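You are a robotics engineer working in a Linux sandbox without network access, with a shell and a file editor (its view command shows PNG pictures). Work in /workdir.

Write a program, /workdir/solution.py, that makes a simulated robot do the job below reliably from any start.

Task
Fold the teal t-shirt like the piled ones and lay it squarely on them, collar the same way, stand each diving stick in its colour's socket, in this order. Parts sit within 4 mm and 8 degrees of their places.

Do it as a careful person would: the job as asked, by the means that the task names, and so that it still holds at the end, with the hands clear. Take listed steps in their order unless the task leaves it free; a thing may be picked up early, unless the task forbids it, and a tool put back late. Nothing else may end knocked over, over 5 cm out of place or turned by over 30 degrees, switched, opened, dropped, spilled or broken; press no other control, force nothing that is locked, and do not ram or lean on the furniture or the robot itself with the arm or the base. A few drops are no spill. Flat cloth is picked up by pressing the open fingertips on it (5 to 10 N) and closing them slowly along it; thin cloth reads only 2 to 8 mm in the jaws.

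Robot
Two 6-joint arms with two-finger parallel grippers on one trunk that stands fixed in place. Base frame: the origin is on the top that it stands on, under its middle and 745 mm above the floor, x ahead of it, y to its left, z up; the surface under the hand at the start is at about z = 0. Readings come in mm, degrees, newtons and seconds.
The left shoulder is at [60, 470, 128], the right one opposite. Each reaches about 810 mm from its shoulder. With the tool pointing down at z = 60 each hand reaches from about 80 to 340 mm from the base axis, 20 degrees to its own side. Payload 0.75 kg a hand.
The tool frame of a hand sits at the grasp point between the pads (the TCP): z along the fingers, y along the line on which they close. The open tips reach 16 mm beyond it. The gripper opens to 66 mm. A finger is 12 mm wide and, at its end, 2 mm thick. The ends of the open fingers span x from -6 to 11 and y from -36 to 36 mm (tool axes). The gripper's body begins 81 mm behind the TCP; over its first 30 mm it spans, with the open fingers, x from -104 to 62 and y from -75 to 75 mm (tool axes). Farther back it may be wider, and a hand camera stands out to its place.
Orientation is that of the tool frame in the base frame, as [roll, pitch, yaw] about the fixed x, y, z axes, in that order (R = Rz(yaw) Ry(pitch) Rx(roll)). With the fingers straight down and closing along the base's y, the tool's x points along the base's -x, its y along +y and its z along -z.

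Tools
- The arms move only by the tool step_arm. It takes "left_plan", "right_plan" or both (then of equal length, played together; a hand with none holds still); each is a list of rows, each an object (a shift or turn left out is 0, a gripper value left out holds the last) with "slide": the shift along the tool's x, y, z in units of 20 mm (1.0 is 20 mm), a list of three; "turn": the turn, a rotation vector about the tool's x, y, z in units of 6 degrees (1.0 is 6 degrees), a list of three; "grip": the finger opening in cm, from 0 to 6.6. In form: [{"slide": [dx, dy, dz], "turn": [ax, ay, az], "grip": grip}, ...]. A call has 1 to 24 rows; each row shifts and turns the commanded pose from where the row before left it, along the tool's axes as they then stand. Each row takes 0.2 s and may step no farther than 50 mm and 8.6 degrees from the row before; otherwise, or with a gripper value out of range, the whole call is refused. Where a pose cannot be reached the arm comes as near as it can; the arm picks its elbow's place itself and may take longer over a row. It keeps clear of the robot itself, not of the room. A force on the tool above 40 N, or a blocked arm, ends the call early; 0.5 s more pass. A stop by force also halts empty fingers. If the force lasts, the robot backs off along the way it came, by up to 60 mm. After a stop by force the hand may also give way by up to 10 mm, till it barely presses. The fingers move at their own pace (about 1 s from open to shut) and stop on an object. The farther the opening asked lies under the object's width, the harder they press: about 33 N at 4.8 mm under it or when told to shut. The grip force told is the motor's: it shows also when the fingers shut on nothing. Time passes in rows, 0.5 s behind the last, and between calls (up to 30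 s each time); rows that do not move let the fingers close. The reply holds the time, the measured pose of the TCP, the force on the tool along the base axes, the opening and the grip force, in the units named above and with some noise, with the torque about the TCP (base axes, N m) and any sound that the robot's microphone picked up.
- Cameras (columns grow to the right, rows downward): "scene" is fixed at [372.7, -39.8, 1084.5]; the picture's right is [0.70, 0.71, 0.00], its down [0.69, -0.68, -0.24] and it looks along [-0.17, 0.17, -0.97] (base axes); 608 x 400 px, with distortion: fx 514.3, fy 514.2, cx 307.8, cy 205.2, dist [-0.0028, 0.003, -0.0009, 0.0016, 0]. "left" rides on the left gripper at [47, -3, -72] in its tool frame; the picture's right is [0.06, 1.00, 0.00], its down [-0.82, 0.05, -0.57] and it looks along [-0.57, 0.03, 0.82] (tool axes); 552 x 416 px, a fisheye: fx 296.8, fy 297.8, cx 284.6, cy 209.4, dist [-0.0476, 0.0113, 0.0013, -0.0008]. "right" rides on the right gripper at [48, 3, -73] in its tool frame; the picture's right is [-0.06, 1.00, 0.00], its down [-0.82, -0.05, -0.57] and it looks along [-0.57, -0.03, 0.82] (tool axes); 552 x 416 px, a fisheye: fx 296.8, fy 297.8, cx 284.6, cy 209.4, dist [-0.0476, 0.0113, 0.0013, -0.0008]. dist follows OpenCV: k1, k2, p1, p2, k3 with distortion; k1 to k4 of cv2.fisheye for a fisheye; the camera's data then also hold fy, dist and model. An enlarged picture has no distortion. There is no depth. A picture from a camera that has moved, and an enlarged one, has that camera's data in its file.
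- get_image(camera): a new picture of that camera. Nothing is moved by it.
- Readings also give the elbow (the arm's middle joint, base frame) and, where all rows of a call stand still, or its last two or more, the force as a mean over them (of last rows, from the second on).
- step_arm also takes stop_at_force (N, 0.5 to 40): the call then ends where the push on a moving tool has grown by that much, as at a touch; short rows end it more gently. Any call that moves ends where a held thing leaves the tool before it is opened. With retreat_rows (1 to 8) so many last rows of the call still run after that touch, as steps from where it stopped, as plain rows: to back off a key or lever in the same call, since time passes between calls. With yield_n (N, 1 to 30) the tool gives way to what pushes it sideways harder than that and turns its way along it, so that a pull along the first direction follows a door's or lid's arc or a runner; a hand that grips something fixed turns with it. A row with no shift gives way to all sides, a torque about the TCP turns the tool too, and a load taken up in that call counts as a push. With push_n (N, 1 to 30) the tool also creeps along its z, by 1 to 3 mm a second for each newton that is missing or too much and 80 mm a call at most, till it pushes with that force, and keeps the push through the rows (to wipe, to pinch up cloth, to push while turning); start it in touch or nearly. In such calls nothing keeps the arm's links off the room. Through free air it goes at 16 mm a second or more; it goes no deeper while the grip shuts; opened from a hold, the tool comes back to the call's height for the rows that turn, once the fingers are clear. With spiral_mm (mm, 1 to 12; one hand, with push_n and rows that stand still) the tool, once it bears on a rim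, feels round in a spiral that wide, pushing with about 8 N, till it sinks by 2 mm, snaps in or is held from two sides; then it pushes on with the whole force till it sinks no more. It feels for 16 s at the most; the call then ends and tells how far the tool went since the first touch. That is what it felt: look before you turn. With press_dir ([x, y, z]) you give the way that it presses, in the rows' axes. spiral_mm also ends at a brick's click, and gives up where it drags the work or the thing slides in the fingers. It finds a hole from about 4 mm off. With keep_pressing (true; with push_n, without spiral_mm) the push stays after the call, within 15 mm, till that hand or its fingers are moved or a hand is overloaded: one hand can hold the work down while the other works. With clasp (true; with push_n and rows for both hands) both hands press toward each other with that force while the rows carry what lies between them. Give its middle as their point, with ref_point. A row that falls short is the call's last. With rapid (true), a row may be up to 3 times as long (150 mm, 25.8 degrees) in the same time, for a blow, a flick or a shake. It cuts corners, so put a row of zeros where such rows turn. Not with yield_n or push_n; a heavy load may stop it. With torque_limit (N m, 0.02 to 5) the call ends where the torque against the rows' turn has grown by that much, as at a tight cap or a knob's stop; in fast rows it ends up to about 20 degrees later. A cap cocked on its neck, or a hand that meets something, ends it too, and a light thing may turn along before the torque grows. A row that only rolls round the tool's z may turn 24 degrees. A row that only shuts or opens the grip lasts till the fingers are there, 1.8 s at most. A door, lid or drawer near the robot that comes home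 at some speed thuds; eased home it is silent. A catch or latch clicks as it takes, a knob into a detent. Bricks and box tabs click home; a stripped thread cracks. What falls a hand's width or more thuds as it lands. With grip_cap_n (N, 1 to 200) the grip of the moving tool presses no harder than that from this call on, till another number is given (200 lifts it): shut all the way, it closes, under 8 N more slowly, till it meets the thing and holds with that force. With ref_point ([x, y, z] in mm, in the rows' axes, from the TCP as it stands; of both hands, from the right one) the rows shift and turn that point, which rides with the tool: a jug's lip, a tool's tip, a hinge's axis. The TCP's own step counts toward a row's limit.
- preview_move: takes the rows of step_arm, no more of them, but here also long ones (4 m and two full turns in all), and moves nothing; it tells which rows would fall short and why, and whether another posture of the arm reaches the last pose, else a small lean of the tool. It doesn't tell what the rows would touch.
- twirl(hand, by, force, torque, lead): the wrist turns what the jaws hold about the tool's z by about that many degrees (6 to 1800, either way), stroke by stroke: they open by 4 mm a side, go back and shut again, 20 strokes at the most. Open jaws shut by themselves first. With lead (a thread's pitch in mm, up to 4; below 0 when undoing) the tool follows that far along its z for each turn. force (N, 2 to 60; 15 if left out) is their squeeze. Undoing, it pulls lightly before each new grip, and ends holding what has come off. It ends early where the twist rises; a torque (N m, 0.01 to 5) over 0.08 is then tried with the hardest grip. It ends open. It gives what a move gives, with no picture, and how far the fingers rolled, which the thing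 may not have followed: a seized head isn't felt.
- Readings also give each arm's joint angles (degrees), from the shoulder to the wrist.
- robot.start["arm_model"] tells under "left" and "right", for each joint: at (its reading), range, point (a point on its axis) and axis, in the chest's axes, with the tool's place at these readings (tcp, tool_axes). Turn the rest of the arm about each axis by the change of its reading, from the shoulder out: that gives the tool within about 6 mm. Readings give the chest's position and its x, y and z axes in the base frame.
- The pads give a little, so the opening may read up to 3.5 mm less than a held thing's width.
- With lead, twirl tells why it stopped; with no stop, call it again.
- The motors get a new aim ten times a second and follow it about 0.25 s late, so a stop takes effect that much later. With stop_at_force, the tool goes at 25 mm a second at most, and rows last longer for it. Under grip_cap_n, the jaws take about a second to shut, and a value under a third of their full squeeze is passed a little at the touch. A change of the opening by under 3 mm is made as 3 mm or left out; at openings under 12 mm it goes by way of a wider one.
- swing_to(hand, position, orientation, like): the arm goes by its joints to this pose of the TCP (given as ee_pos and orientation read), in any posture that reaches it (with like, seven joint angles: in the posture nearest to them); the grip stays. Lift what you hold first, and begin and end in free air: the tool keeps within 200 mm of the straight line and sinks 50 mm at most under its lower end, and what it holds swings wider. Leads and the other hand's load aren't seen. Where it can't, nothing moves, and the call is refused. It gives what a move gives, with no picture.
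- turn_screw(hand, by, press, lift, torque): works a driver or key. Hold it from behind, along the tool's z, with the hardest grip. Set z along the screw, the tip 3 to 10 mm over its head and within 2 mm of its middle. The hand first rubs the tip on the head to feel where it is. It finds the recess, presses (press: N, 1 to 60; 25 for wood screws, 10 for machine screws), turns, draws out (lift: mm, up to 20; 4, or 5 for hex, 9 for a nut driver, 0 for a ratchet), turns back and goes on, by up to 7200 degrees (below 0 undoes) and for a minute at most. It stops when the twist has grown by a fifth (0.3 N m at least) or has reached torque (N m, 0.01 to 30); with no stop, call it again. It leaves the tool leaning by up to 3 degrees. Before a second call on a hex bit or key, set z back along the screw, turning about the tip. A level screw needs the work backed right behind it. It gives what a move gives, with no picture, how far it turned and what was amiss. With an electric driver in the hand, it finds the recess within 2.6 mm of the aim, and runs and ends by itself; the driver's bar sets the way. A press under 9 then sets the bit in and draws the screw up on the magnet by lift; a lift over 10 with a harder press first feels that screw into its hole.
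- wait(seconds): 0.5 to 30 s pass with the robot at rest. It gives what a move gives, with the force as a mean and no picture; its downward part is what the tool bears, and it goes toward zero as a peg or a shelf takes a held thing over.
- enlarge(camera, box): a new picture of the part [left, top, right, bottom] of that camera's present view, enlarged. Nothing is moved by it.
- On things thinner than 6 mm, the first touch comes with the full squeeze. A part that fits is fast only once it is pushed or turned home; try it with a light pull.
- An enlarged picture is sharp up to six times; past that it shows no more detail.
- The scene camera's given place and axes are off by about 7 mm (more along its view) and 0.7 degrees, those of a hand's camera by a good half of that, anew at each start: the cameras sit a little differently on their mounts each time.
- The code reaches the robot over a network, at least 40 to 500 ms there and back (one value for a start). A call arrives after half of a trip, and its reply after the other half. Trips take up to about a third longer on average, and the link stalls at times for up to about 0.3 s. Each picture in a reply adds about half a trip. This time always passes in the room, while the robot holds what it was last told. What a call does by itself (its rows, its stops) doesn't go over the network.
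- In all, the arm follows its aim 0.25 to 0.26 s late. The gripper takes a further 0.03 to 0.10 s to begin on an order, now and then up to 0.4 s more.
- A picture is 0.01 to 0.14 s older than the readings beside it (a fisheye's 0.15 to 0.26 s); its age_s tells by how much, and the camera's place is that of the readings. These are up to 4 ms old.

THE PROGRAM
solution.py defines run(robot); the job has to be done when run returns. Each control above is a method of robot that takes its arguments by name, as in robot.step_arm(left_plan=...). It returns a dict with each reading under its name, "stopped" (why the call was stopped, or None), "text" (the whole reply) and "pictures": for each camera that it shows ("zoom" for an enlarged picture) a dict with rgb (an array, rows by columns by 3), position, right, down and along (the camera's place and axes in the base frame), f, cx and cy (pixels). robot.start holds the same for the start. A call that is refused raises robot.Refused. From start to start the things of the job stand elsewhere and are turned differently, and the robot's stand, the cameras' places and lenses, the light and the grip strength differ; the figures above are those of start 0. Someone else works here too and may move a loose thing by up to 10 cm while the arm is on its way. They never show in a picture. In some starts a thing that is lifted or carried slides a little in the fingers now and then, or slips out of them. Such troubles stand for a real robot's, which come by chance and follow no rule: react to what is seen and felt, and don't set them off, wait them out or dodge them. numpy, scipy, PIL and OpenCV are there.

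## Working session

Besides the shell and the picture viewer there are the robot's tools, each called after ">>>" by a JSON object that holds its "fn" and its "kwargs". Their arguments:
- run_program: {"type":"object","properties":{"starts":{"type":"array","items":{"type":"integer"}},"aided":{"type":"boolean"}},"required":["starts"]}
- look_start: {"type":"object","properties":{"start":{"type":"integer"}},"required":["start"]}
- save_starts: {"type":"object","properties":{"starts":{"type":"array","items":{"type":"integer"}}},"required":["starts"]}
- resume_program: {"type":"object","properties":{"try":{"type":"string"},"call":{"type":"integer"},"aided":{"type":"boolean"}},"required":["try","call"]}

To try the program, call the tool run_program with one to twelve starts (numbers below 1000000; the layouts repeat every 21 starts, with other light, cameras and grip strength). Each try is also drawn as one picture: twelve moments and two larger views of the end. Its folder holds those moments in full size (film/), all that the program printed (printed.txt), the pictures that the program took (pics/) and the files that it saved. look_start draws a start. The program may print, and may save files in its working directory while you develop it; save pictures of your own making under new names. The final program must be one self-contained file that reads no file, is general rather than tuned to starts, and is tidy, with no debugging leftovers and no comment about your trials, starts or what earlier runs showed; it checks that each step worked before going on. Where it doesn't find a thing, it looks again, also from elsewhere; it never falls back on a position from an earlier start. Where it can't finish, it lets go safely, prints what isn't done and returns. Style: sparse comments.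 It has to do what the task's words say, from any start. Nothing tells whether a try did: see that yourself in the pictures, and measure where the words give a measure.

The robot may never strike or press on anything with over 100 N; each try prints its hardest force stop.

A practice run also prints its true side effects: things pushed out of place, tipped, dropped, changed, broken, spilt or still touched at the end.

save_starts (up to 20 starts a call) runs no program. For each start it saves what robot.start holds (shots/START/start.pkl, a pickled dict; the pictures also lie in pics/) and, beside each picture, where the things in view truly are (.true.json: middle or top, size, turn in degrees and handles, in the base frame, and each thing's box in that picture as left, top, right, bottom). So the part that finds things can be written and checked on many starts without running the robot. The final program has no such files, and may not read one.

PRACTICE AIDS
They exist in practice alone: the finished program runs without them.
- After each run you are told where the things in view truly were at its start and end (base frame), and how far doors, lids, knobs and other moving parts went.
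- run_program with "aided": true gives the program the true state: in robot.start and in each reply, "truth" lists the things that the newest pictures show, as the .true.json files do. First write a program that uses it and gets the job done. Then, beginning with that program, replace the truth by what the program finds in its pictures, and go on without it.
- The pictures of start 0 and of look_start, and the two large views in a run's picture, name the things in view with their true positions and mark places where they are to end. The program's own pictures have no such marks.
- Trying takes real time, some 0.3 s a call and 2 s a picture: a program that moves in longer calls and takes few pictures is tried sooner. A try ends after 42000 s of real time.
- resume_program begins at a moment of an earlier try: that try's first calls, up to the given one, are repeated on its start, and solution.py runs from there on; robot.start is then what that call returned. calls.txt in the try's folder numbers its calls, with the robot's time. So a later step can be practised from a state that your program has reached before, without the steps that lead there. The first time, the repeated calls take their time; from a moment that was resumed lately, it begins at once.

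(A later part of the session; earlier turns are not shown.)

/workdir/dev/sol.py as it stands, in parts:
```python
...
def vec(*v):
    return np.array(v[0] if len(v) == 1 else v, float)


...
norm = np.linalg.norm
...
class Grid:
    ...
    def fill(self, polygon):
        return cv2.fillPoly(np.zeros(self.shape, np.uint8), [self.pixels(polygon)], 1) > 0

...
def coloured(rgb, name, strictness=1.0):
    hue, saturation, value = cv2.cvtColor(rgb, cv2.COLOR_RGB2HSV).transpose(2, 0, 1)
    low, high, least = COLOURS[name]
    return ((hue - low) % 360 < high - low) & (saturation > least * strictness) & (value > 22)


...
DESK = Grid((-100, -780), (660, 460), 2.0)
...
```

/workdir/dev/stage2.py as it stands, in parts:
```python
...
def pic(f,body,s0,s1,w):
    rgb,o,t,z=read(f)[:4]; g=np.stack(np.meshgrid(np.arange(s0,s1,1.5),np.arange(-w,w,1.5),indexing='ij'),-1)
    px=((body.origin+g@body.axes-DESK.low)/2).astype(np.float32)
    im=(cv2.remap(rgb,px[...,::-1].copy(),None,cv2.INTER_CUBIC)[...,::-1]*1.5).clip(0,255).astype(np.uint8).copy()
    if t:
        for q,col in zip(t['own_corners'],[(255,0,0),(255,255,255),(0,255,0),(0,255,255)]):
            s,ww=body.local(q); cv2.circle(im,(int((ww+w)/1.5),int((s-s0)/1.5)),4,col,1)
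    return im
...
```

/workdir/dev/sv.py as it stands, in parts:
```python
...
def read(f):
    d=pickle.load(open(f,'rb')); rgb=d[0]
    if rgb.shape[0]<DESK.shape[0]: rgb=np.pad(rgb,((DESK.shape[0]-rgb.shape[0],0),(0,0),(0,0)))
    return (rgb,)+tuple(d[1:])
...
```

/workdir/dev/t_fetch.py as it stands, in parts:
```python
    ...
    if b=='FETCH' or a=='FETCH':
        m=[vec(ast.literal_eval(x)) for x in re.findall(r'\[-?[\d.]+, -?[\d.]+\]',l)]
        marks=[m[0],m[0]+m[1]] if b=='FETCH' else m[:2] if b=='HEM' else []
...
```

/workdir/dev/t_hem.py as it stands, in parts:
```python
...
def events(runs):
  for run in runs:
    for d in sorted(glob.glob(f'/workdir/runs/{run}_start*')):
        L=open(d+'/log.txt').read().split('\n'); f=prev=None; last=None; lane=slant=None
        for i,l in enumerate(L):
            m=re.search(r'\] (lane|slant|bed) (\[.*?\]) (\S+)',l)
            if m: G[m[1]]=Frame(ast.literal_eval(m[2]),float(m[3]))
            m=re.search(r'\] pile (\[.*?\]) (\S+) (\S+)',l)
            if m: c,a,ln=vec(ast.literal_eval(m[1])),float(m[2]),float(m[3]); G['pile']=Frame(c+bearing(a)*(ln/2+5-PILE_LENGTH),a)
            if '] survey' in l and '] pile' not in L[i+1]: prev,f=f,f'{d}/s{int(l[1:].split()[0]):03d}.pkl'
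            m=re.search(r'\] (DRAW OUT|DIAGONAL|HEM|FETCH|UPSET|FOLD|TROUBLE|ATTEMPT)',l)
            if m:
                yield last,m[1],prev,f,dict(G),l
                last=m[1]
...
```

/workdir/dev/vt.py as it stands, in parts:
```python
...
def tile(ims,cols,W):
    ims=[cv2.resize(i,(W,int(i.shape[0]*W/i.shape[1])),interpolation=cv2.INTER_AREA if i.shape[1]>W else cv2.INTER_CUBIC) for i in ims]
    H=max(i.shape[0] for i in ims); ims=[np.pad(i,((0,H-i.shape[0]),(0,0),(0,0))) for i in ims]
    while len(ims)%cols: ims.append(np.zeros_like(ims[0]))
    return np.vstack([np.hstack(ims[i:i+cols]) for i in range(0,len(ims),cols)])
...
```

View /tmp/o.png

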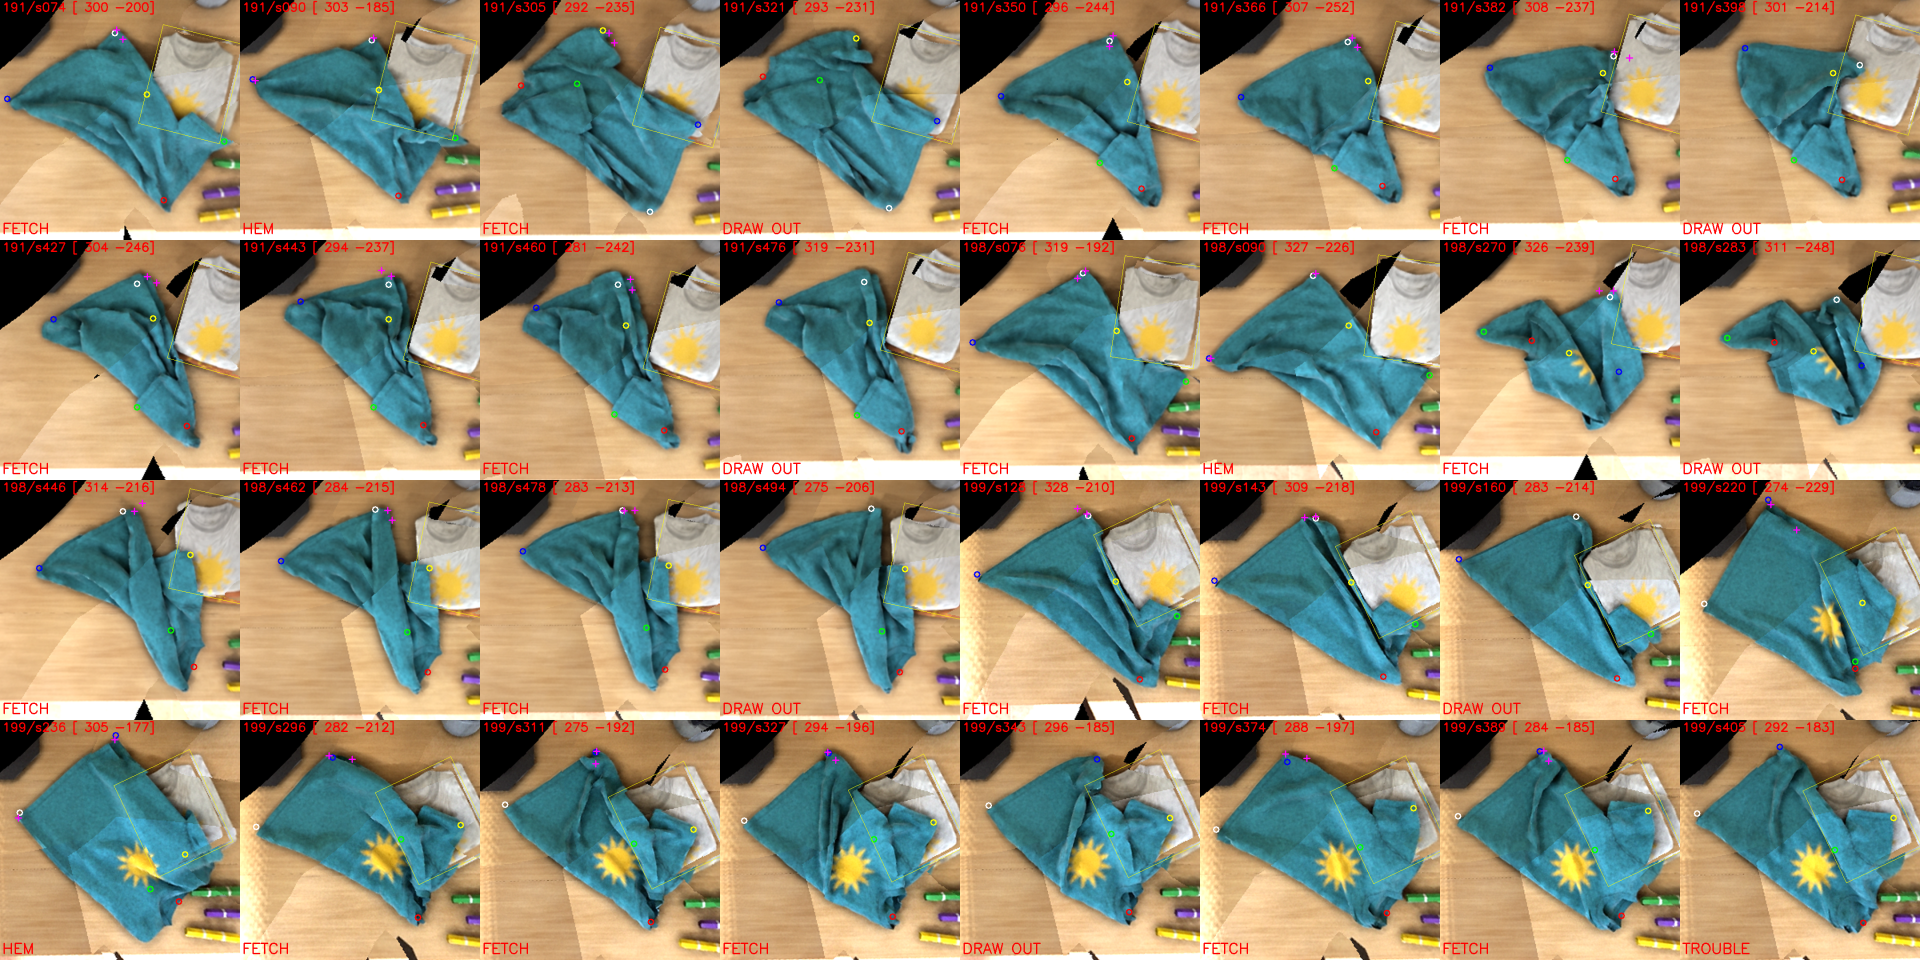

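```bash
cd /workdir/dev; cat > t_tail.py <<'EOF'
from t_hem import *
rows=[]; ev=list(events(['015','016','018','021','022','023'])); n={}
for i,(a,b,prev,f,g,l) in enumerate(ev):
    if b!='DIAGONAL' or ev[i+1][1]=='UPSET' or ev[i+1][3]==f or ev[i+1][3].split('/')[3]!=f.split('/')[3]: continue
    m=[vec(ast.literal_eval(x)) for x in re.findall(r'\[-?[\d.]+, -?[\d.]+\]',l)]
    key=f.split('/')[3]; n[key]=n.get(key,0)+1
    rgb,o,t,z=read(f)[:4]; t2=read(ev[i+1][3])[2]
    if not t or not t2: continue
    c=vec(t['own_corners']); c2=vec(t2['own_corners']); o2=read(ev[i+1][3])[1]
    if norm(vec(t['neck'][:2])-m[0])>85: continue
    sun=(coloured(rgb.astype(np.float32),'yellow')&DESK.fill(o)).sum()*4
    exposed=norm(c2[0,:2]-c2[1,:2])>235 and max(norm(o2-q[:2],axis=1).min() for q in c2[:2])<20
    rows.append((key,n[key],f,m,c,sun,exposed,ev[i+1][1],ev[i+1][3],g))
pickle.dump(rows,open('/tmp/tails.pkl','wb'))
for name,sel in (('first',lambda r:r[1]==1),('later down',lambda r:r[1]>1 and r[5]<200),('later up',lambda r:r[1]>1 and r[5]>=200)):
    R=[r for r in rows if sel(r)]; print(name,len(R),'exposed',sum(r[6] for r in R),'accepted',sum(r[6] and r[7]!='DRAW OUT' for r in R),'false acc',sum(not r[6] and r[7]!='DRAW OUT' for r in R))
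ims=[]
for r in [r for r in rows if not r[6]][:30]+[r for r in rows if r[6]][::5][:18]:
    rgb,o,t,z=read(r[2])[:4]; p=r[3][1]; g=np.stack(np.meshgrid(np.arange(-140,60,1.),np.arange(-50,190,1.),indexing='ij'),-1)+p
    im=(cv2.remap(rgb,((g-DESK.low)/2).astype(np.float32)[...,::-1].copy(),None,cv2.INTER_CUBIC)[...,::-1]*1.5).clip(0,255).astype(np.uint8).copy()
    for q,col in zip(r[4][:2],[(255,0,0),(255,255,255)]): cv2.circle(im,(int(q[1]-p[1]+50),int(q[0]-p[0]+140)),5,col,2); cv2.putText(im,str(int(q[2])),(int(q[1]-p[1]+58),int(q[0]-p[0]+140)),0,.4,col,1)
    cv2.drawMarker(im,(50,140),(255,0,255),0,10,1); cv2.putText(im,f"{r[0][9:]}.{r[1]} {'ok' if r[6] else 'BAD'}{' up' if r[5]>=200 else ''}",(2,14),0,.5,(0,0,255),2); ims.append(im)
cv2.imwrite('/tmp/o.png',tile(ims,8,240))
EOF
python t_tail.py
```

```text
first 71 exposed 65 accepted 62 false acc 4
later down 41 exposed 24 accepted 22 false acc 8
later up 3 exposed 1 accepted 1 false acc 1
```

View /tmp/o.png

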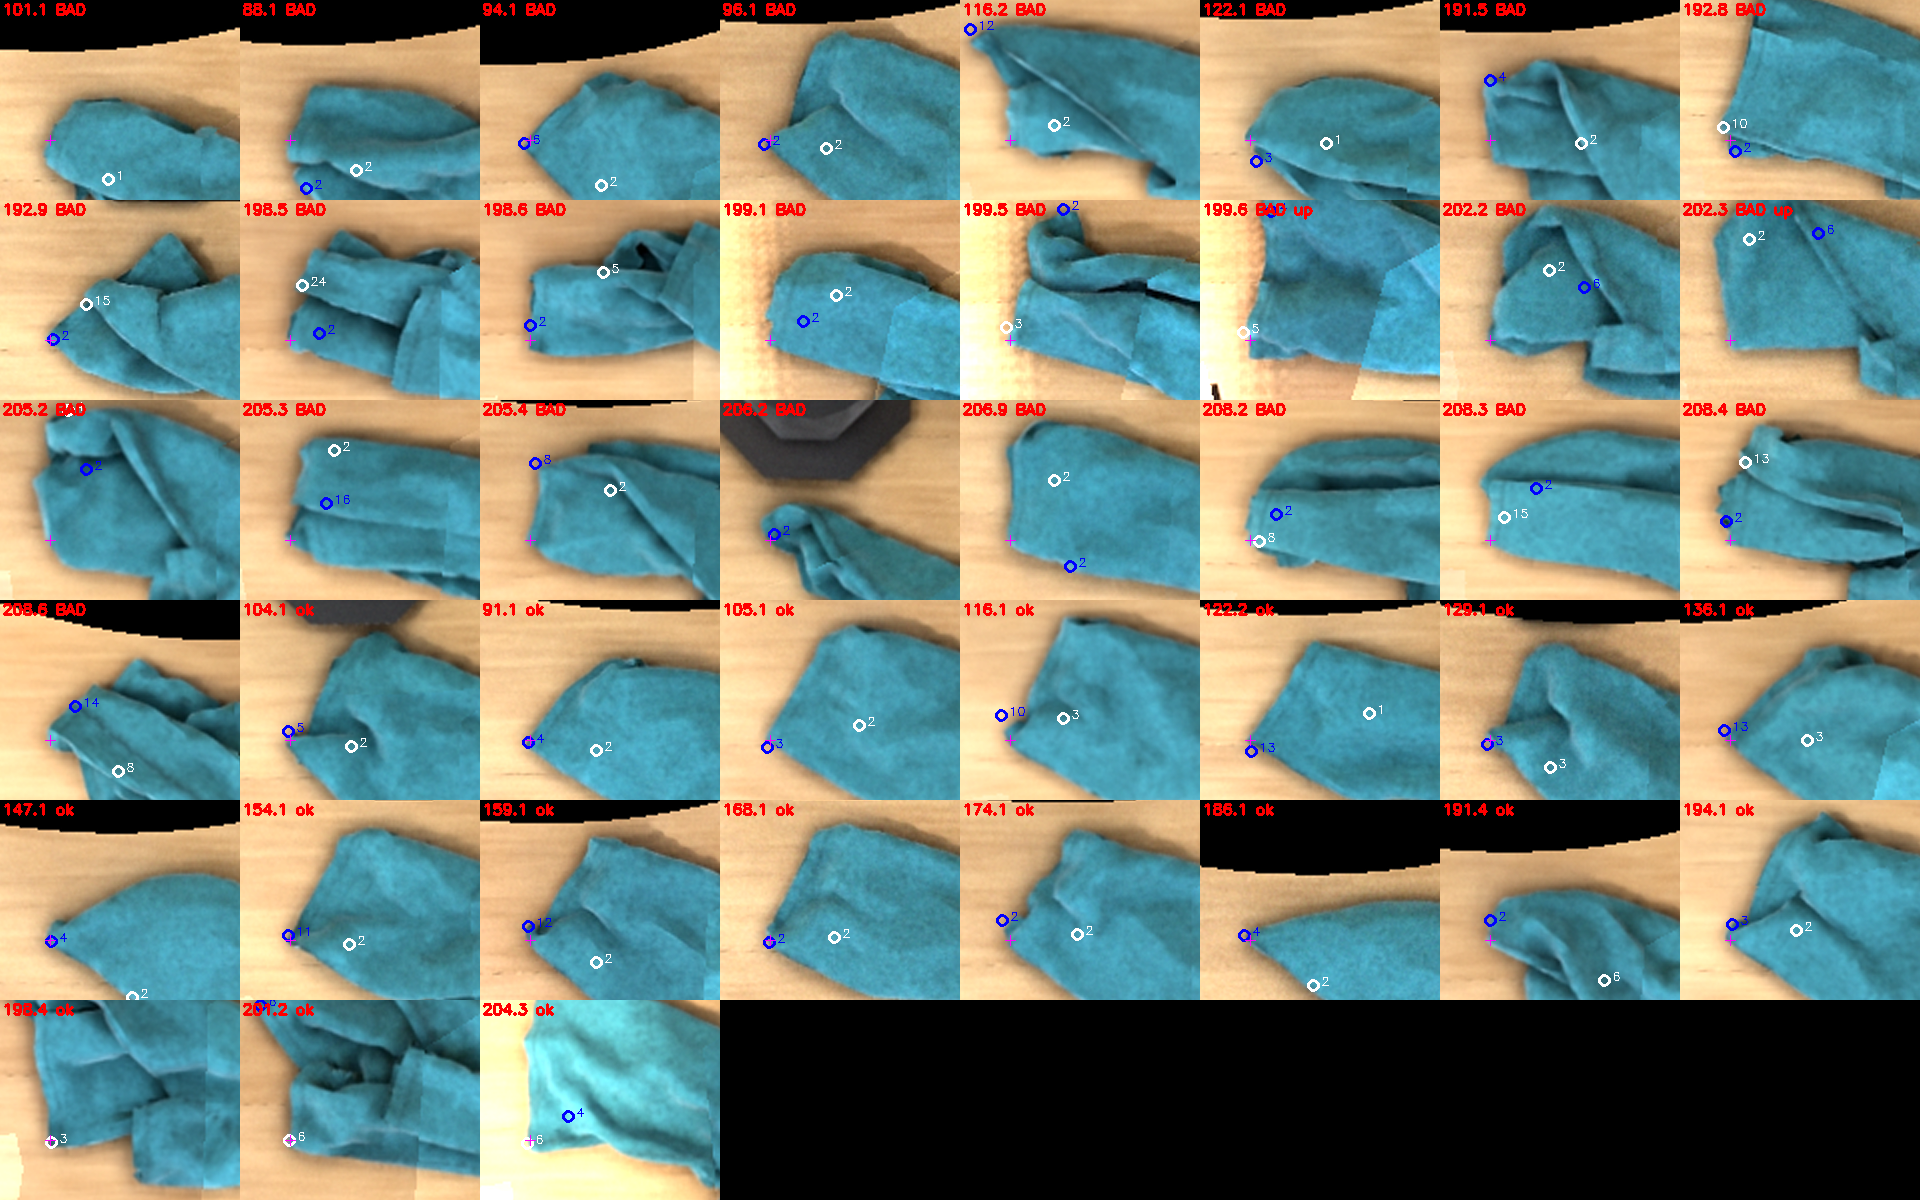

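```bash
cd /workdir/dev; wc -l src/*.py; cat src/e_shirt.py
```

```text
   486 src/a_core.py
   131 src/b_marks.py
   233 src/c_sight.py
   211 src/d_cloth.py
   457 src/e_shirt.py
   335 src/f_sticks.py
    34 src/z_main.py
  1887 total


# ---------------------------------------------------------------- folding the shirt

LENGTH, HALF_WIDTH, DIAGONAL, FLAT_AREA = 428.0, 150.0, 405.0, 112000.0
SLEEVE_FOLD, SLEEVE_AT, SLEEVE_BACK, HEM_FOLD, HEM_AT, CREASE = 80.0, 266.0, -20.0, 68.0, 22.0, 208.0
THIN_PINCH, HEM_PINCH, THICK_PINCH, SCOOP, HALF_APART = 26.0, 34.0, 50.0, 35.0, 66.0
FOLD_CORNER, HEM_ON_SLANT = (215, 70), (124, 251)
ATTEMPTS, TIME_ALLOWED = 5, 34000.0
ATTEMPTS, TIME_ALLOWED = 2, 11500.0  #D
ASIDE = vec(250, 330, 280), aim(-40, 90), 66


def roomiest(margins, xs, ys, angles):
    """The frame whose smallest margins are widest."""
    frames = (Frame((x, y), angle) for x, y, angle in itertools.product(xs, ys, angles))
    best = min(frames, key=lambda frame: np.exp(-np.hstack(margins(frame)) / 15).sum())  #D
    roomiest.margins = np.hstack(margins(best)).round().astype(int).tolist()  #D
    return best  #D
    return min(frames, key=lambda frame: np.exp(-np.hstack(margins(frame)) / 15).sum())  #F


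def both(frame, s, w, z):
    """Places for the left and the right hand; s, w and z are each one number or one for each hand."""
    return [at(frame.place(*p[:2]), p[2]) for p in np.broadcast(s, w, z)]


class ShirtJob:
    """Spreads the shirt on its front, folds its sides and its lower half, and turns it over onto the pile."""

    def __init__(self, rig, marks):
        self.rig, self.left, self.right = rig, rig.arms["left"], rig.arms["right"]
        self.deadline = time.time() + TIME_ALLOWED
        rig.move(right=park(rig, "right"))
        self.pile = find_pile(rig)
        self.sticks = vec([p[:2] + (0, d) for p in marks.values() for d in (-60, 0, 60)])
        self.look([(330, -430), (330, -200)])
        self.edge = table_edge(self.shirt.views)
        self.lane = roomiest(self.lane_margins, range(90, 240, 10), range(-440, -100, 10), range(0, 31, 3))
        rig.log('lane', self.lane.origin, self.lane.angle, 'edge', self.edge, roomiest.margins)  #D
        self.bed = roomiest(self.bed_margins, range(360, 480, 10), range(-180, -40, 10), range(70, 91, 5))
        rig.log('bed', self.bed.origin, self.bed.angle, roomiest.margins)  #D
        self.slant = roomiest(self.slant_margins, range(200, 440, 15), range(-560, -300, 15), range(40, 81, 5))
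        rig.log('slant', self.slant.origin, self.slant.angle, roomiest.margins)  #D
        self.hands = Hands(rig, self.pile, self.lane.place(270, 40), self.edge)
        self.lead, self.hem_corner, self.draws, self.sleeves = None, None, 0, vec(0, 0)

    def spare_reach(self, points):
        """How much farther the left hand could pinch; beside the pile it has to stay steep to clear it."""
        ways = vec(points).reshape(-1, 2) - self.left.shoulder[:2]
        distances = norm(ways, axis=1)
        camera = self.left.shoulder[:2] + ways * (1 - 112 / distances)[:, None]
        return np.where(off_pile(self.pile, camera) < 20, 708, 746) - distances

    def spare_for_two(self, body):
        """How much reach the left hand has left when it helps to fold the hem up to the shoulders."""
        return self.spare_reach(body.place(16, 58))[0], 768 - self.left.distance(body.place(385, 58))

    def in_reach(self, places, reach):
        """Places for both hands, shifted as far as the left one needs."""
        way = self.left.shoulder - places[0]
        return places + at(unit(way[:2]), 0) * max(norm(way[:2]) - np.sqrt(reach ** 2 - way[2] ** 2), 0)

    def lane_margins(self, lane):
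        """The lane is where the shirt is folded: it starts in the middle of the hem and runs toward the collar."""
        corners = self.pile.places([(s, w) for s in (0, PILE_LENGTH) for w in (-PILE_WIDTH / 2, PILE_WIDTH / 2)])
        return (self.spare_reach(lane.places([(18, 139), FOLD_CORNER])) + (0, 30), vec(self.spare_for_two(lane)) + 12,
                (norm(lane.places([(5, -140), (5, -100), (5, -60)]) - self.right.shoulder[:2], axis=1).min() - 150) * 2,
                self.edge + vec(5, 30) - lane.places([(410, -60), (320, -230)])[:, 0],
                lane.local(corners)[:, 1].min() - HALF_WIDTH + 5,
                lane.local(self.sticks)[:, 1].min() - HALF_WIDTH,
                off_pile(self.pile, lane.places([(230, 195), (320, 230)])).min() / 2 + 45,
                660 - self.right.distance(lane.place(300, 220)),
                lane.place(20, 132)[0] - 85)

    def bed_margins(self, bed):
        """The bed is where the heap is drawn out into a long bundle: it starts at the bundle's head."""
        head, tail = bed.places([(0, 0), (-410, 0)])
        return (self.spare_reach(head) + 10, off_pile(self.pile, head) - 20, norm(self.sticks - head, axis=1).min() - 25,
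                self.edge - 130 - tail[0], self.edge - 50 - head[0], 45 - abs(head[0] - 380) / 5, 30 - head[1] / 10,
                bed.angle / 2)

    def slant_margins(self, slant):
        """The slant is where the shirt is laid by its diagonal: from a corner of the hem to a point of the neck."""
        neck, hem, hanging, sleeve, tail = slant.places([(DIAGONAL, 0), HEM_ON_SLANT, (0, 265), (420, 170), (-20, 0)])
        return (self.spare_reach([neck, hem]) - (-5, 15), off_pile(self.pile, [neck, hem]) - (25, 45),
                norm(hanging) - 160, hem[0] - 92, self.right.distance(hanging) - 130, self.edge - 15 - neck[0],
                norm(self.sticks - neck, axis=1).min() - 30, off_pile(self.pile, sleeve) / 4 + 40,
                55 - abs(slant.angle - 26 - self.lane.angle) / 2, self.right.distance(tail) - 155)

    def look(self, spots=None):
        rig = self.rig
        if norm(rig.pose("left")[0] - ASIDE[0]) > 40:
            rig.move(left=ASIDE)
        spots = self.lane.places([(60, 20), (300, 110), (280, -130)]) if spots is None else spots
        relief = 5 + PILE_TOP * (off_pile(self.pile, DESK.xy) < -6)
        self.shirt = survey(rig, "right", spots, pick_shirt, relief, [(300, 0), (300, -620), (250, 200), (450, -300)])
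        if self.shirt is None:
            raise Trouble("the teal t-shirt was not found")
        t = rig.truth.get('teal t-shirt')  #D
        if t: rig.log('   TRUE', vec(t['own_corners']).astype(int).tolist(), t['neck'], {k: v for k, v in t.items() if k not in ('own_corners', 'neck', 'name', 'corners', 'centre', 'box')})  #D
        return self.look_at_pile() if off_pile(self.pile, self.shirt.outline).max() < 60 else self.shirt

    def look_at_pile(self):
        """Look straight down the pile's corners, where something may hang over."""
        self.rig.move(right=park(self.rig, "right"))
        spots = self.pile.places([(15, 100), (15, -100), (PILE_LENGTH, -100), (PILE_LENGTH, 100)])
        relief = PILE_TOP + np.interp(self.pile.local(DESK.xy)[..., 0], (0, PILE_LENGTH), (4, 22))
        self.shirt = survey(self.rig, "left", spots, pick_shirt, relief) or self.shirt
        self.rig.move(left=ASIDE)
        return self.shirt

    def corners_toward(self, frame, way):
        """The shirt's left and right corner at its near (-1) or far (1) end."""
        return [self.shirt.farthest(vec(way, side) @ frame.axes) for side in (1, -1)]

    def neck_point(self, collar):
        """The point of the neck from which the shirt comes to lie on its front."""
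        self.draws = 0
        return collar.place(0, -NECK_POINT if face_up(self.shirt) else NECK_POINT)

    def draw_out(self):
        """Hang the shirt from a corner and lay it down lengthwise; tells whether the right hand could do so.

        If it cannot get at that corner, the left hand brings it over instead.
        """
        hands, shirt, bed = self.hands, self.shirt, self.bed
        collar = find_collar(shirt, 110, 2.7)
        lead, self.lead = self.lead if collar is None else self.neck_point(collar), None
        if lead is not None and abs(shirt.depth(lead)) < 35:
            peak = shirt.farthest(unit(lead - shirt.middle), norm(shirt.outline - lead, axis=1) < 45)
        else:
            peak = find_peak(shirt)
        out, tail = heading(peak - shirt.middle), bed.place(-410, 0)
        opening, depth = (34, 12) if off_pile(self.pile, shirt.middle) < -50 else (55, 19)
        spot = hands.spot(shirt, peak, depth)
        hand = "right" if hands.gets_at("right", spot, out + 90) or not hands.gets_at("left", spot, out + 90) else "left"
        if depth == 12 and int(os.getcwd().split('start')[-1]) % 21 in (0, 3): hand = 'left'  #D
        options = [hands.attitudes(hand, [spot + UP * 6], [out + flip]) for flip in (0, 180)]
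        frame = options[int(options[0][0] > options[1][0] + 8)][1][0]
        self.rig.log('DRAW OUT', hand, peak, out, 'lead', lead, 'collar', find_collar.best, [round(o[0]) for o in options])  #D
        hands.pinch(shirt, {hand: (peak, out + 90)}, {hand: frame}, opening, depth)
        if hand == "left":
            hands.carry({"left": [(at(peak, 220), frame)]})
            self.lead = hands.lay_at_refuge("left", 490)
            hands.release(["left"], 45)
            self.look([self.lead, hands.refuge + (0, -80)])
            return False
        toward = self.right.toward(tail)
        hands.carry({"right": [(at(peak, 200), frame), (at(tail, 500), aim(toward, 10))]}, rest=2)
        hands.carry({"right": [(at(tail, 430), aim(toward, 20)), (at(bed.place(-80, 0), 90), aim(bed.angle - 55, 55)),
                               (at(bed.origin, 30), aim(bed.angle - 45, 65))]}, stride=40)
        hands.release(["right"], 45)
        self.draws, self.lead = self.draws + 1, bed.place(20, 0)
        self.look(bed.places([(-100, 0), (-310, 0)]))
        return True

    def lay_by_diagonal(self):
        """Hang the bundle between its ends and lay it down sideways, which brings out the hem."""
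        shirt = self.shirt
        head = shirt.farthest(bearing(self.bed.angle))
        tail = shirt.farthest(bearing(heading(shirt.middle - head) + 36))
        ends = vec([self.hands.spot(shirt, p, 14) for p in (head, tail)])
        span, across = min(norm(ends[0] - ends[1]) - 6, DIAGONAL + 10), heading(head - tail) + 90
        self.rig.log('DIAGONAL', head, tail, span)  #D
        spanned = lambda w, z: both(self.slant, (span, 0), w, z)
        self.hands.transport(shirt, {"left": (head, across), "right": (tail, across)},
                             [[ends + UP * 130, spanned(200, 330), spanned(265, 330)],
                              [spanned(265, 280), spanned(0, 25)]], 38, 14, 40)
        # Should the hem not show, the same end gets a second chance; after that the ends take turns.
        self.lead, self.hem_corner = self.slant.place(span + 15 if self.draws == 1 else -15, 0), self.slant.place(-15, 0)
        self.look(self.slant.places([(100, 130), (320, 90)]))

    def lay_by_hem(self, hem):
        """Hang the shirt from the corners of its hem and lay it down in the lane."""
        along, depth = heading(hem[0] - hem[1]) - 90, THIN_PINCH / 2 - 2
        half = np.clip(norm(hem[0] - hem[1]) / 2 - depth, 128, 139)
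        start = vec([at(self.shirt.inset(p, depth) + bearing(along) * 25, 90) for p in hem])
        self.rig.log('HEM', hem[0], hem[1], norm(hem[0] - hem[1]), 'half', half)  #D
        spanned = lambda s, z: self.in_reach(both(self.lane, s, (half, -half), z), 792)
        lifting = [spanned(s, z) for s, z in ((200, 300), (320, 430), (430, 445), (500, 430))]
        laying = [spanned(s, z) for s, z in ((500, 290), (420, 230), (80, 50), (18, 22))]
        self.hands.transport(self.shirt, {"left": (hem[0], along), "right": (hem[1], along)},
                             [[start] + lifting, laying], THIN_PINCH, depth, 40)
        self.lead = None
        self.look()

    def fetch(self, corner):
        """The right hand draws the shirt along, so that the left one can get at a corner."""
        places = DESK.xy[::4, ::4].reshape(-1, 2)
        handy = (self.spare_reach(places) > 15) & (places[:, 0] > 105) & (np.abs(off_pile(self.pile, places) - 10) > 38)
        ways = places[handy] - corner
        way = ways[np.argmin(np.abs(norm(ways, axis=1) - 25))]
        edge = corner
        while self.shirt.depth(edge + unit(way) * 20) > 0:
            edge = edge + unit(way) * 10
        to = self.hands.spot(self.shirt, edge, 14)[:2] + unit(way) * min(norm(way) + 18, 130)
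        self.rig.log('FETCH', corner, way, 'by', edge)  #D
        level = PILE_TOP * (off_pile(self.pile, to) < 0)
        self.hands.transport(self.shirt, {"right": (edge, heading(way) + 90)},
                             [[at(edge, level + 22), at(to, level + 24), at(to, level + 18)]], 36, 14, 30)
        self.look()

    def flat_frame(self, hem, skew):
        """The frame of a shirt that lies spread out, with the neck's points at s = LENGTH; else None."""
        middle, square = (hem[0] + hem[1]) / 2, heading(hem[0] - hem[1]) - 90
        collar = find_collar(self.shirt, 150, 4.6, Frame(middle + bearing(square) * (LENGTH - 10), square), 75, 18)
        self.rig.log('collar', collar and (collar.origin, collar.angle, norm(collar.origin - middle), heading(collar.origin - middle)), find_collar.best, 'square', square, 'area', self.shirt.area)  #D
        if collar is None or self.shirt.area < FLAT_AREA or norm(collar.origin - middle) < LENGTH - 48:
            return None
        axis = heading(collar.origin - middle)
        if (max(abs(wrap(a - axis)) for a in (square, collar.angle)) > skew
                or abs(Frame(middle, axis).local(self.shirt.middle)[1]) > 26):
            return None
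        angle = axis + wrap(collar.angle - axis) / 3
        return Frame(collar.origin - bearing(angle) * LENGTH, angle)

    def spread(self):
        """Returns the frame of the shirt once it lies flat on its front."""
        drapes = fetches = 0
        for _ in range(16):
            hem, self.hem_corner = find_hem(self.shirt, self.lane, self.hem_corner), None
            if drapes and self.shirt.area > FLAT_AREA:
                hem = self.corners_toward(self.lane, -1)
            body = hem and self.flat_frame(hem, 11 + 3 * drapes)
            if body: self.rig.log('  body', body.origin, body.angle, 'reach', self.spare_reach(body.place(*FOLD_CORNER)), self.spare_for_two(body), 'face up', face_up(self.shirt))  #D
            if body and face_up(self.shirt):
                hem, self.lead = None, self.neck_point(Frame(body.place(LENGTH, 0), body.angle))
            elif body and self.spare_reach(body.place(*FOLD_CORNER))[0] > -75:
                return body
            elif drapes and not body:
                collar = find_collar(self.shirt, 110, 4.2)
                self.rig.log('  any collar', collar and (collar.origin, collar.angle), find_collar.best)  #D
                if collar is not None and abs(wrap(collar.angle - self.lane.angle)) > 60:
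                    hem, self.lead = None, self.neck_point(collar)
            if time.time() > self.deadline:
                break
            try:
                if hem is None or drapes >= 3 or fetches >= 3:
                    drapes = fetches = 0
                    if self.draw_out():
                        self.lay_by_diagonal()
                elif (self.spare_reach(hem[0])[0] < -15
                      or not self.hands.gets_at("left", self.hands.spot(self.shirt, hem[0], 11), heading(hem[0] - hem[1]) - 90)):
                    fetches += 1
                    self.fetch(hem[0])
                else:
                    drapes += 1
                    self.lay_by_hem(hem)
            except Upset as upset:  #D
                self.rig.log('UPSET', upset)  #D
            except Upset:  #F
                self.look()
        raise Trouble("the t-shirt could not be spread out")

    def follow(self, body, radius=30, turn=18):
        """The body's frame, moved along with the collar."""
        collar = find_collar(self.shirt, 75, 3.6, Frame(body.place(LENGTH, 0), body.angle), radius, turn)
        self.rig.log('  follow', collar and body.local(collar.origin), collar and collar.angle - body.angle, find_collar.best)  #D
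        s, w = body.local(self.shirt.outline).T  #D
        self.rig.log('  sides', [(int(w[abs(s - x) < 8].max()), int(w[abs(s - x) < 8].min())) for x in range(15, 420, 48) if (abs(s - x) < 8).any()], 's', s.min(), s.max())  #D
        if collar is None:
            return body
        angle = collar.angle if abs(wrap(collar.angle - body.angle)) > 18 else body.angle
        return Frame(collar.origin - bearing(angle) * LENGTH, angle)

    def persist(self, step, body):
        """Carry out a step of the folding; it is tried again where the shirt has merely moved or been missed."""
        for _ in range(3):
            area, middle = self.shirt.area, self.shirt.middle
            try:
                return step(body)
            except Upset as upset:  #D
                self.rig.log('UPSET', upset)  #D
            except Upset:  #F
                shift = self.look().middle - middle
                body = self.follow(Frame(body.origin + shift * (norm(shift) > 30), body.angle), 50, 40)
                if abs(self.shirt.area / area - 1) > 0.22:
                    break
        self.lead = self.neck_point(Frame(body.place(LENGTH, 0), body.angle))
        raise Upset("the folding came undone")

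    def fold_in(self, body, side, edge, line, least, height, back):
        """Turn the cloth at a point of the edge over the line w = line, and carry it at least that far past it."""
        depth = THIN_PINCH / 2 - 2
        s, w = body.local(self.hands.spot(self.shirt, edge, depth))
        free = side * (w - line) - THIN_PINCH / 2
        radius, middle = (free + max(free, least)) / 2, line - side * max(least - free, 0) / 2
        self.rig.log('FOLD', side, 'at', s, w, 'line', line, 'free', free, 'to', middle - side * radius)  #D
        arc = [at(body.place(max(s, 28) - back * (1 - share) / 2, middle + side * radius * share), z)
               for share, z in ((0.7, 14 + radius / 2), (0, 14 + radius * 0.75), (-0.7, height + radius * 0.35), (-1, height))]
        self.hands.transport(self.shirt, {"right": (edge, body.angle - side * 90)}, [arc], THIN_PINCH, depth, 28, True)

    def fold_flaps(self, body, edges, lines, leasts, height, back=0):
        folds = [fold for fold in zip((1, -1), edges, lines, leasts) if fold[0] * (body.local(fold[1])[1] - fold[2]) > 26]
        for fold in folds:
            self.fold_in(body, *fold, height, back)
        if folds:
            self.look(body.places([(95, 0), (325, 0)]))
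            body = self.follow(body)
        return body

    def fold_sides(self, body):
        HEM_FOLD = V['line']  #D
        s, w = body.local(self.shirt.outline).T
        middle = np.clip((w[s < s.min() + 100].max() + w[s < s.min() + 100].min()) / 2, -10, 10)
        edges = [self.shirt.farthest(side * body.axes[1], np.abs(s - body.local(corner)[0] - HEM_AT) < 6)
                 for side, corner in zip((1, -1), self.corners_toward(body, -1))]
        self.sleeves = np.maximum(self.sleeves, [(side * w[np.abs(s - SLEEVE_AT - 20) < 8]).max() for side in (1, -1)])
        return self.fold_flaps(body, edges, (middle + HEM_FOLD, middle - HEM_FOLD), (48, 48), 16)

    def fold_sleeves(self, body):
        """The sides have drawn the sleeves inward, so these are carried by the length they had lying flat."""
        SLEEVE_FOLD, SLEEVE_BACK = V['sleeve'], V['back']  #D
        s = body.local(self.shirt.outline)[:, 0]
        edges = [self.shirt.farthest(side * body.axes[1], np.abs(s - SLEEVE_AT) < 6) for side in (1, -1)]
        self.rig.log('  sleeves', self.sleeves)  #D
        lengths = np.maximum(self.sleeves - THIN_PINCH + 2 - SLEEVE_FOLD, 70)
        return self.fold_flaps(body, edges, (SLEEVE_FOLD, -SLEEVE_FOLD), lengths, 20, SLEEVE_BACK)

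    def end_grips(self, frame, way, depth):
        """Grips for both hands at the shirt's near (-1) or far (1) end, and the s and w of the pinches."""
        s, w = frame.local(self.shirt.outline).T
        end = w[way * s > (way * s).max() - 55]
        if np.ptp(end) > 105:
            middle, apart = (end.max() + end.min()) / 2, np.clip(np.ptp(end) / 2 - 20, 52, HALF_APART)
            grips = {hand: (self.shirt.farthest(way * frame.axes[0], np.abs(w - middle - side * apart) < 4),
                            frame.angle + 180 * (way > 0))
                     for hand, side in (("left", 1), ("right", -1))}
            s, w = frame.local([self.hands.spot(self.shirt, edge, depth) for edge, _ in grips.values()]).T
            if w[0] - w[1] > 80:
                return grips, s, w
        raise Upset("the shirt's end is not square")

    def draw_over(self, body, s, short):
        """The right hand draws the shirt over by its side, toward the left one."""
        edge = self.shirt.farthest(body.axes[1], np.abs(body.local(self.shirt.outline)[:, 0] - s) < 8)
        to = self.hands.spot(self.shirt, edge, 15)[:2] + body.axes[1] * min(short + 18, 55)
        self.rig.log('NEARER', s, short)  #D
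        self.hands.transport(self.shirt, {"right": (edge, body.angle + 90)}, [[at(to, 18), at(to, 16)]], 34, 15, 20)
        self.look(body.places([(95, 20), (325, 20)]))

    def bring_near_end(self, body, inward):
        for allowed in (5, 12, 18):
            _, s, w = self.end_grips(body, -1, 16)
            short = -self.spare_reach(body.place(s[0], w[0]))[0]
            if short < allowed:
                break
            self.draw_over(body, s[0] + inward, short)
            body = self.follow(body, 60)
        return body

    def fold_half(self, body):
        short, depth = -self.spare_for_two(body)[1], HEM_PINCH / 2 - 2
        if short > 12:
            self.draw_over(body, LENGTH - 85, short)
            body = self.follow(body, 70)
        body = self.bring_near_end(body, 15)
        grips, s, w = self.end_grips(body, -1, depth)
        root = s + HEM_PINCH / 2
        run, shift = 2 * (CREASE - root), self.end_grips(body, 1, depth)[2].mean() - w.mean()
        self.rig.log('HALF', s, w, 'to', root + run, 'shift', shift)  #D
        arc = [self.in_reach(both(body, root + run * f, w + shift * f, 24 + run.mean() * z), 778)
               for f, z in ((0.08, 0.12), (0.28, 0.31), (0.5, 0.38), (0.72, 0.31), (0.92, 0.13), (1, 0))]
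        self.hands.transport(self.shirt, grips, [arc], HEM_PINCH, depth, 35, True)
        self.look([body.place(CREASE + 110, 0)])
        return self.follow(body)

    def lay_on_pile(self, collar, way, bias=(0, 0)):
        """Hang the folded shirt from its fold and draw it onto the pile.

        The frame collar lies between the neck's points; the fold is toward its near (-1) or far (1) side.
        """
        s, w = collar.local(self.shirt.outline).T
        end = w[way * s > (way * s).max() - 55]
        frame = Frame(collar.origin, collar.angle + heading((200, way * (end.max() + end.min()) / 2)))
        s, w = frame.local(self.shirt.outline).T
        length, width, level = (way * s).max(), np.ptp(w), np.min(self.shirt.height)
        depth = THICK_PINCH / 2 * np.cos(np.radians(SCOOP))
        self.rig.log('TRANSFER', 'size', length, width, 'angle', frame.angle - collar.angle, 'bias', vec(bias))  #D
        if abs(length - PILE_LENGTH) > 50 or abs(width - PILE_WIDTH) > 50:
            raise Upset("the folded shirt is out of shape")
        grips, s, w = self.end_grips(frame, way, depth)
        free = np.abs(s) - 6
        onto = Frame(self.pile.place(bias[0], bias[1]), self.pile.angle)
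        top, end = PILE_TOP + free + 45, free + (PILE_LENGTH - length) / 2 + 8
        lifting = [self.in_reach(both(frame, s - way * ahead, w, z), 750)
                   for ahead, z in ((35, level + 70), (80, level + 170), (100, top))] + [both(onto, 30, w, top)]
        laying = [both(onto, end * f, w, PILE_TOP + free * z) for f, z in ((0.2, 0.86), (0.5, 0.58), (0.76, 0.3))]
        laying.append(both(onto, end, w, PILE_TOP + 24))
        ways = [[lifting + [both(onto, start, w, top), both(onto, start, w, PILE_TOP + free + min(start * 0.6, 0))], laying]
                for start in (-25, -5, 15)]
        costs = [self.hands.plan(self.shirt, grips, legs, depth, True, SCOOP)[0] + 25 * i for i, legs in enumerate(ways)]
        self.rig.log('  grips', s, w, 'free', free, 'costs', vec(costs))  #D
        self.hands.transport(self.shirt, grips, ways[np.argmin(costs)], THICK_PINCH, depth, 30, True, SCOOP)
        self.look_at_pile()

    def turn_onto_pile(self, body):
        rig = self.rig
        body = self.bring_near_end(body, 75)
        rig.move(right=park(rig, "right"))
        self.pile = self.hands.pile = find_pile(rig, self.pile.place(PILE_LENGTH / 2, 0))
        rig.move(left=ASIDE)
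        self.lay_on_pile(Frame(body.place(LENGTH, 0), body.angle), -1)

    def judge(self):
        """Flaws of the shirt's own shape and of its place on the pile (1 is the limit), and how far its middle is off."""
        shirt, size = self.shirt, vec(PILE_LENGTH, PILE_WIDTH)
        frame = squared(shirt.outline, self.pile.angle)[0]
        own, placed = frame.local(shirt.outline), self.pile.local(shirt.outline) - (PILE_LENGTH / 2, 0)
        overhang = np.r_[placed.max(0), -placed.min(0)] - np.tile(size / 2, 2)
        collar = find_collar(shirt, 75, 4.2, Frame(frame.origin, frame.angle + 180), 55, 30)
        sun = coloured(shirt.rgb, "yellow") & shirt.mask
        shape = np.inf if collar is None or not face_up(shirt) else vec(
            *np.abs(np.ptp(own, axis=0) - size) / 22, (1 - shirt.area / np.ptp(own, axis=0).prod()) / 0.18,
            abs(frame.local(collar.origin)[1]) / 22, abs(wrap(collar.angle - frame.angle - 180)) / 13,
            abs(frame.local(DESK.xy[sun].mean(0))[1]) / 17, creases(shirt, sun, frame) / 1350)
        place = vec(overhang.max() / 13, -overhang.min() / 22, abs(wrap(frame.angle - self.pile.angle)) / 8)
        self.rig.log('RESULT', 'size', np.ptp(own, axis=0), 'overhang far,left,near,right', overhang, 'angle', frame.angle - self.pile.angle, 'shape l,w,fill,collar,turn,sun,crease', shape * 100, 'place', place * 100, find_collar.best)  #D
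        self.rig.log('   TRUE', self.rig.truth.get('teal t-shirt'), self.rig.truth.get('folded white t-shirt'))  #D
        for swing, slant in ((-50, 55), (0, 62)): look_at(self.rig, 'left', at(self.pile.place(115, 0), 55), 270, swing, slant, lowest=110); self.rig.log('oblique')  #D
        self.rig.move(left=ASIDE)  #D
        return np.max(shape), place.max(), (placed.max(0) + placed.min(0)) / 2

    def square_up(self, limit):
        """Lay a well folded shirt on the pile anew until it lies squarely; tells whether it is done."""
        bias = vec(0, 0)
        for tries_left in (2, 1, 0):
            shape, place, off = self.judge()
            if self.rig.relaid == 0 and shape < 9: shape, place, self.rig.relaid = 0, 9, 1  #D
            else: return self.rig.relaid >= 3  #D
            if shape > limit or place < limit or not tries_left:
                return max(shape, place) < limit
            bias = np.clip(bias - 0.7 * off, -25, 25)
            self.lay_on_pile(self.pile, 1, bias)

    def run(self):
        """A shirt that ends up untidy is taken off the pile and folded afresh."""
        for attempt in range(ATTEMPTS):
            began = time.time()
            V.update(VARIANTS[(int(os.getcwd().split('start')[-1]) + 7 * attempt) % 8]); self.rig.log('ATTEMPT', attempt, V); self.rig.relaid = 3 * attempt  #D
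            try:
                body, self.sleeves = self.spread(), vec(0, 0)
                for step in (self.fold_sides, self.fold_sleeves, self.fold_half, self.turn_onto_pile):
                    body = self.persist(step, body)
                if self.square_up(1 + 0.07 * attempt):
                    return
                collar = Frame(self.pile.origin, self.pile.angle + 180)
                self.lead = self.neck_point(find_collar(self.shirt, 75, 4.2, collar, 70, 35) or collar)
            except Upset as upset:  #D
                self.rig.log('UPSET', upset)  #D
            except Upset:  #F
                self.look()
            if time.time() + 3000 > self.deadline:  #D
            if time.time() + (time.time() - began) > self.deadline:  #F
                break
        raise Trouble("the t-shirt does not lie neatly on the pile")
```

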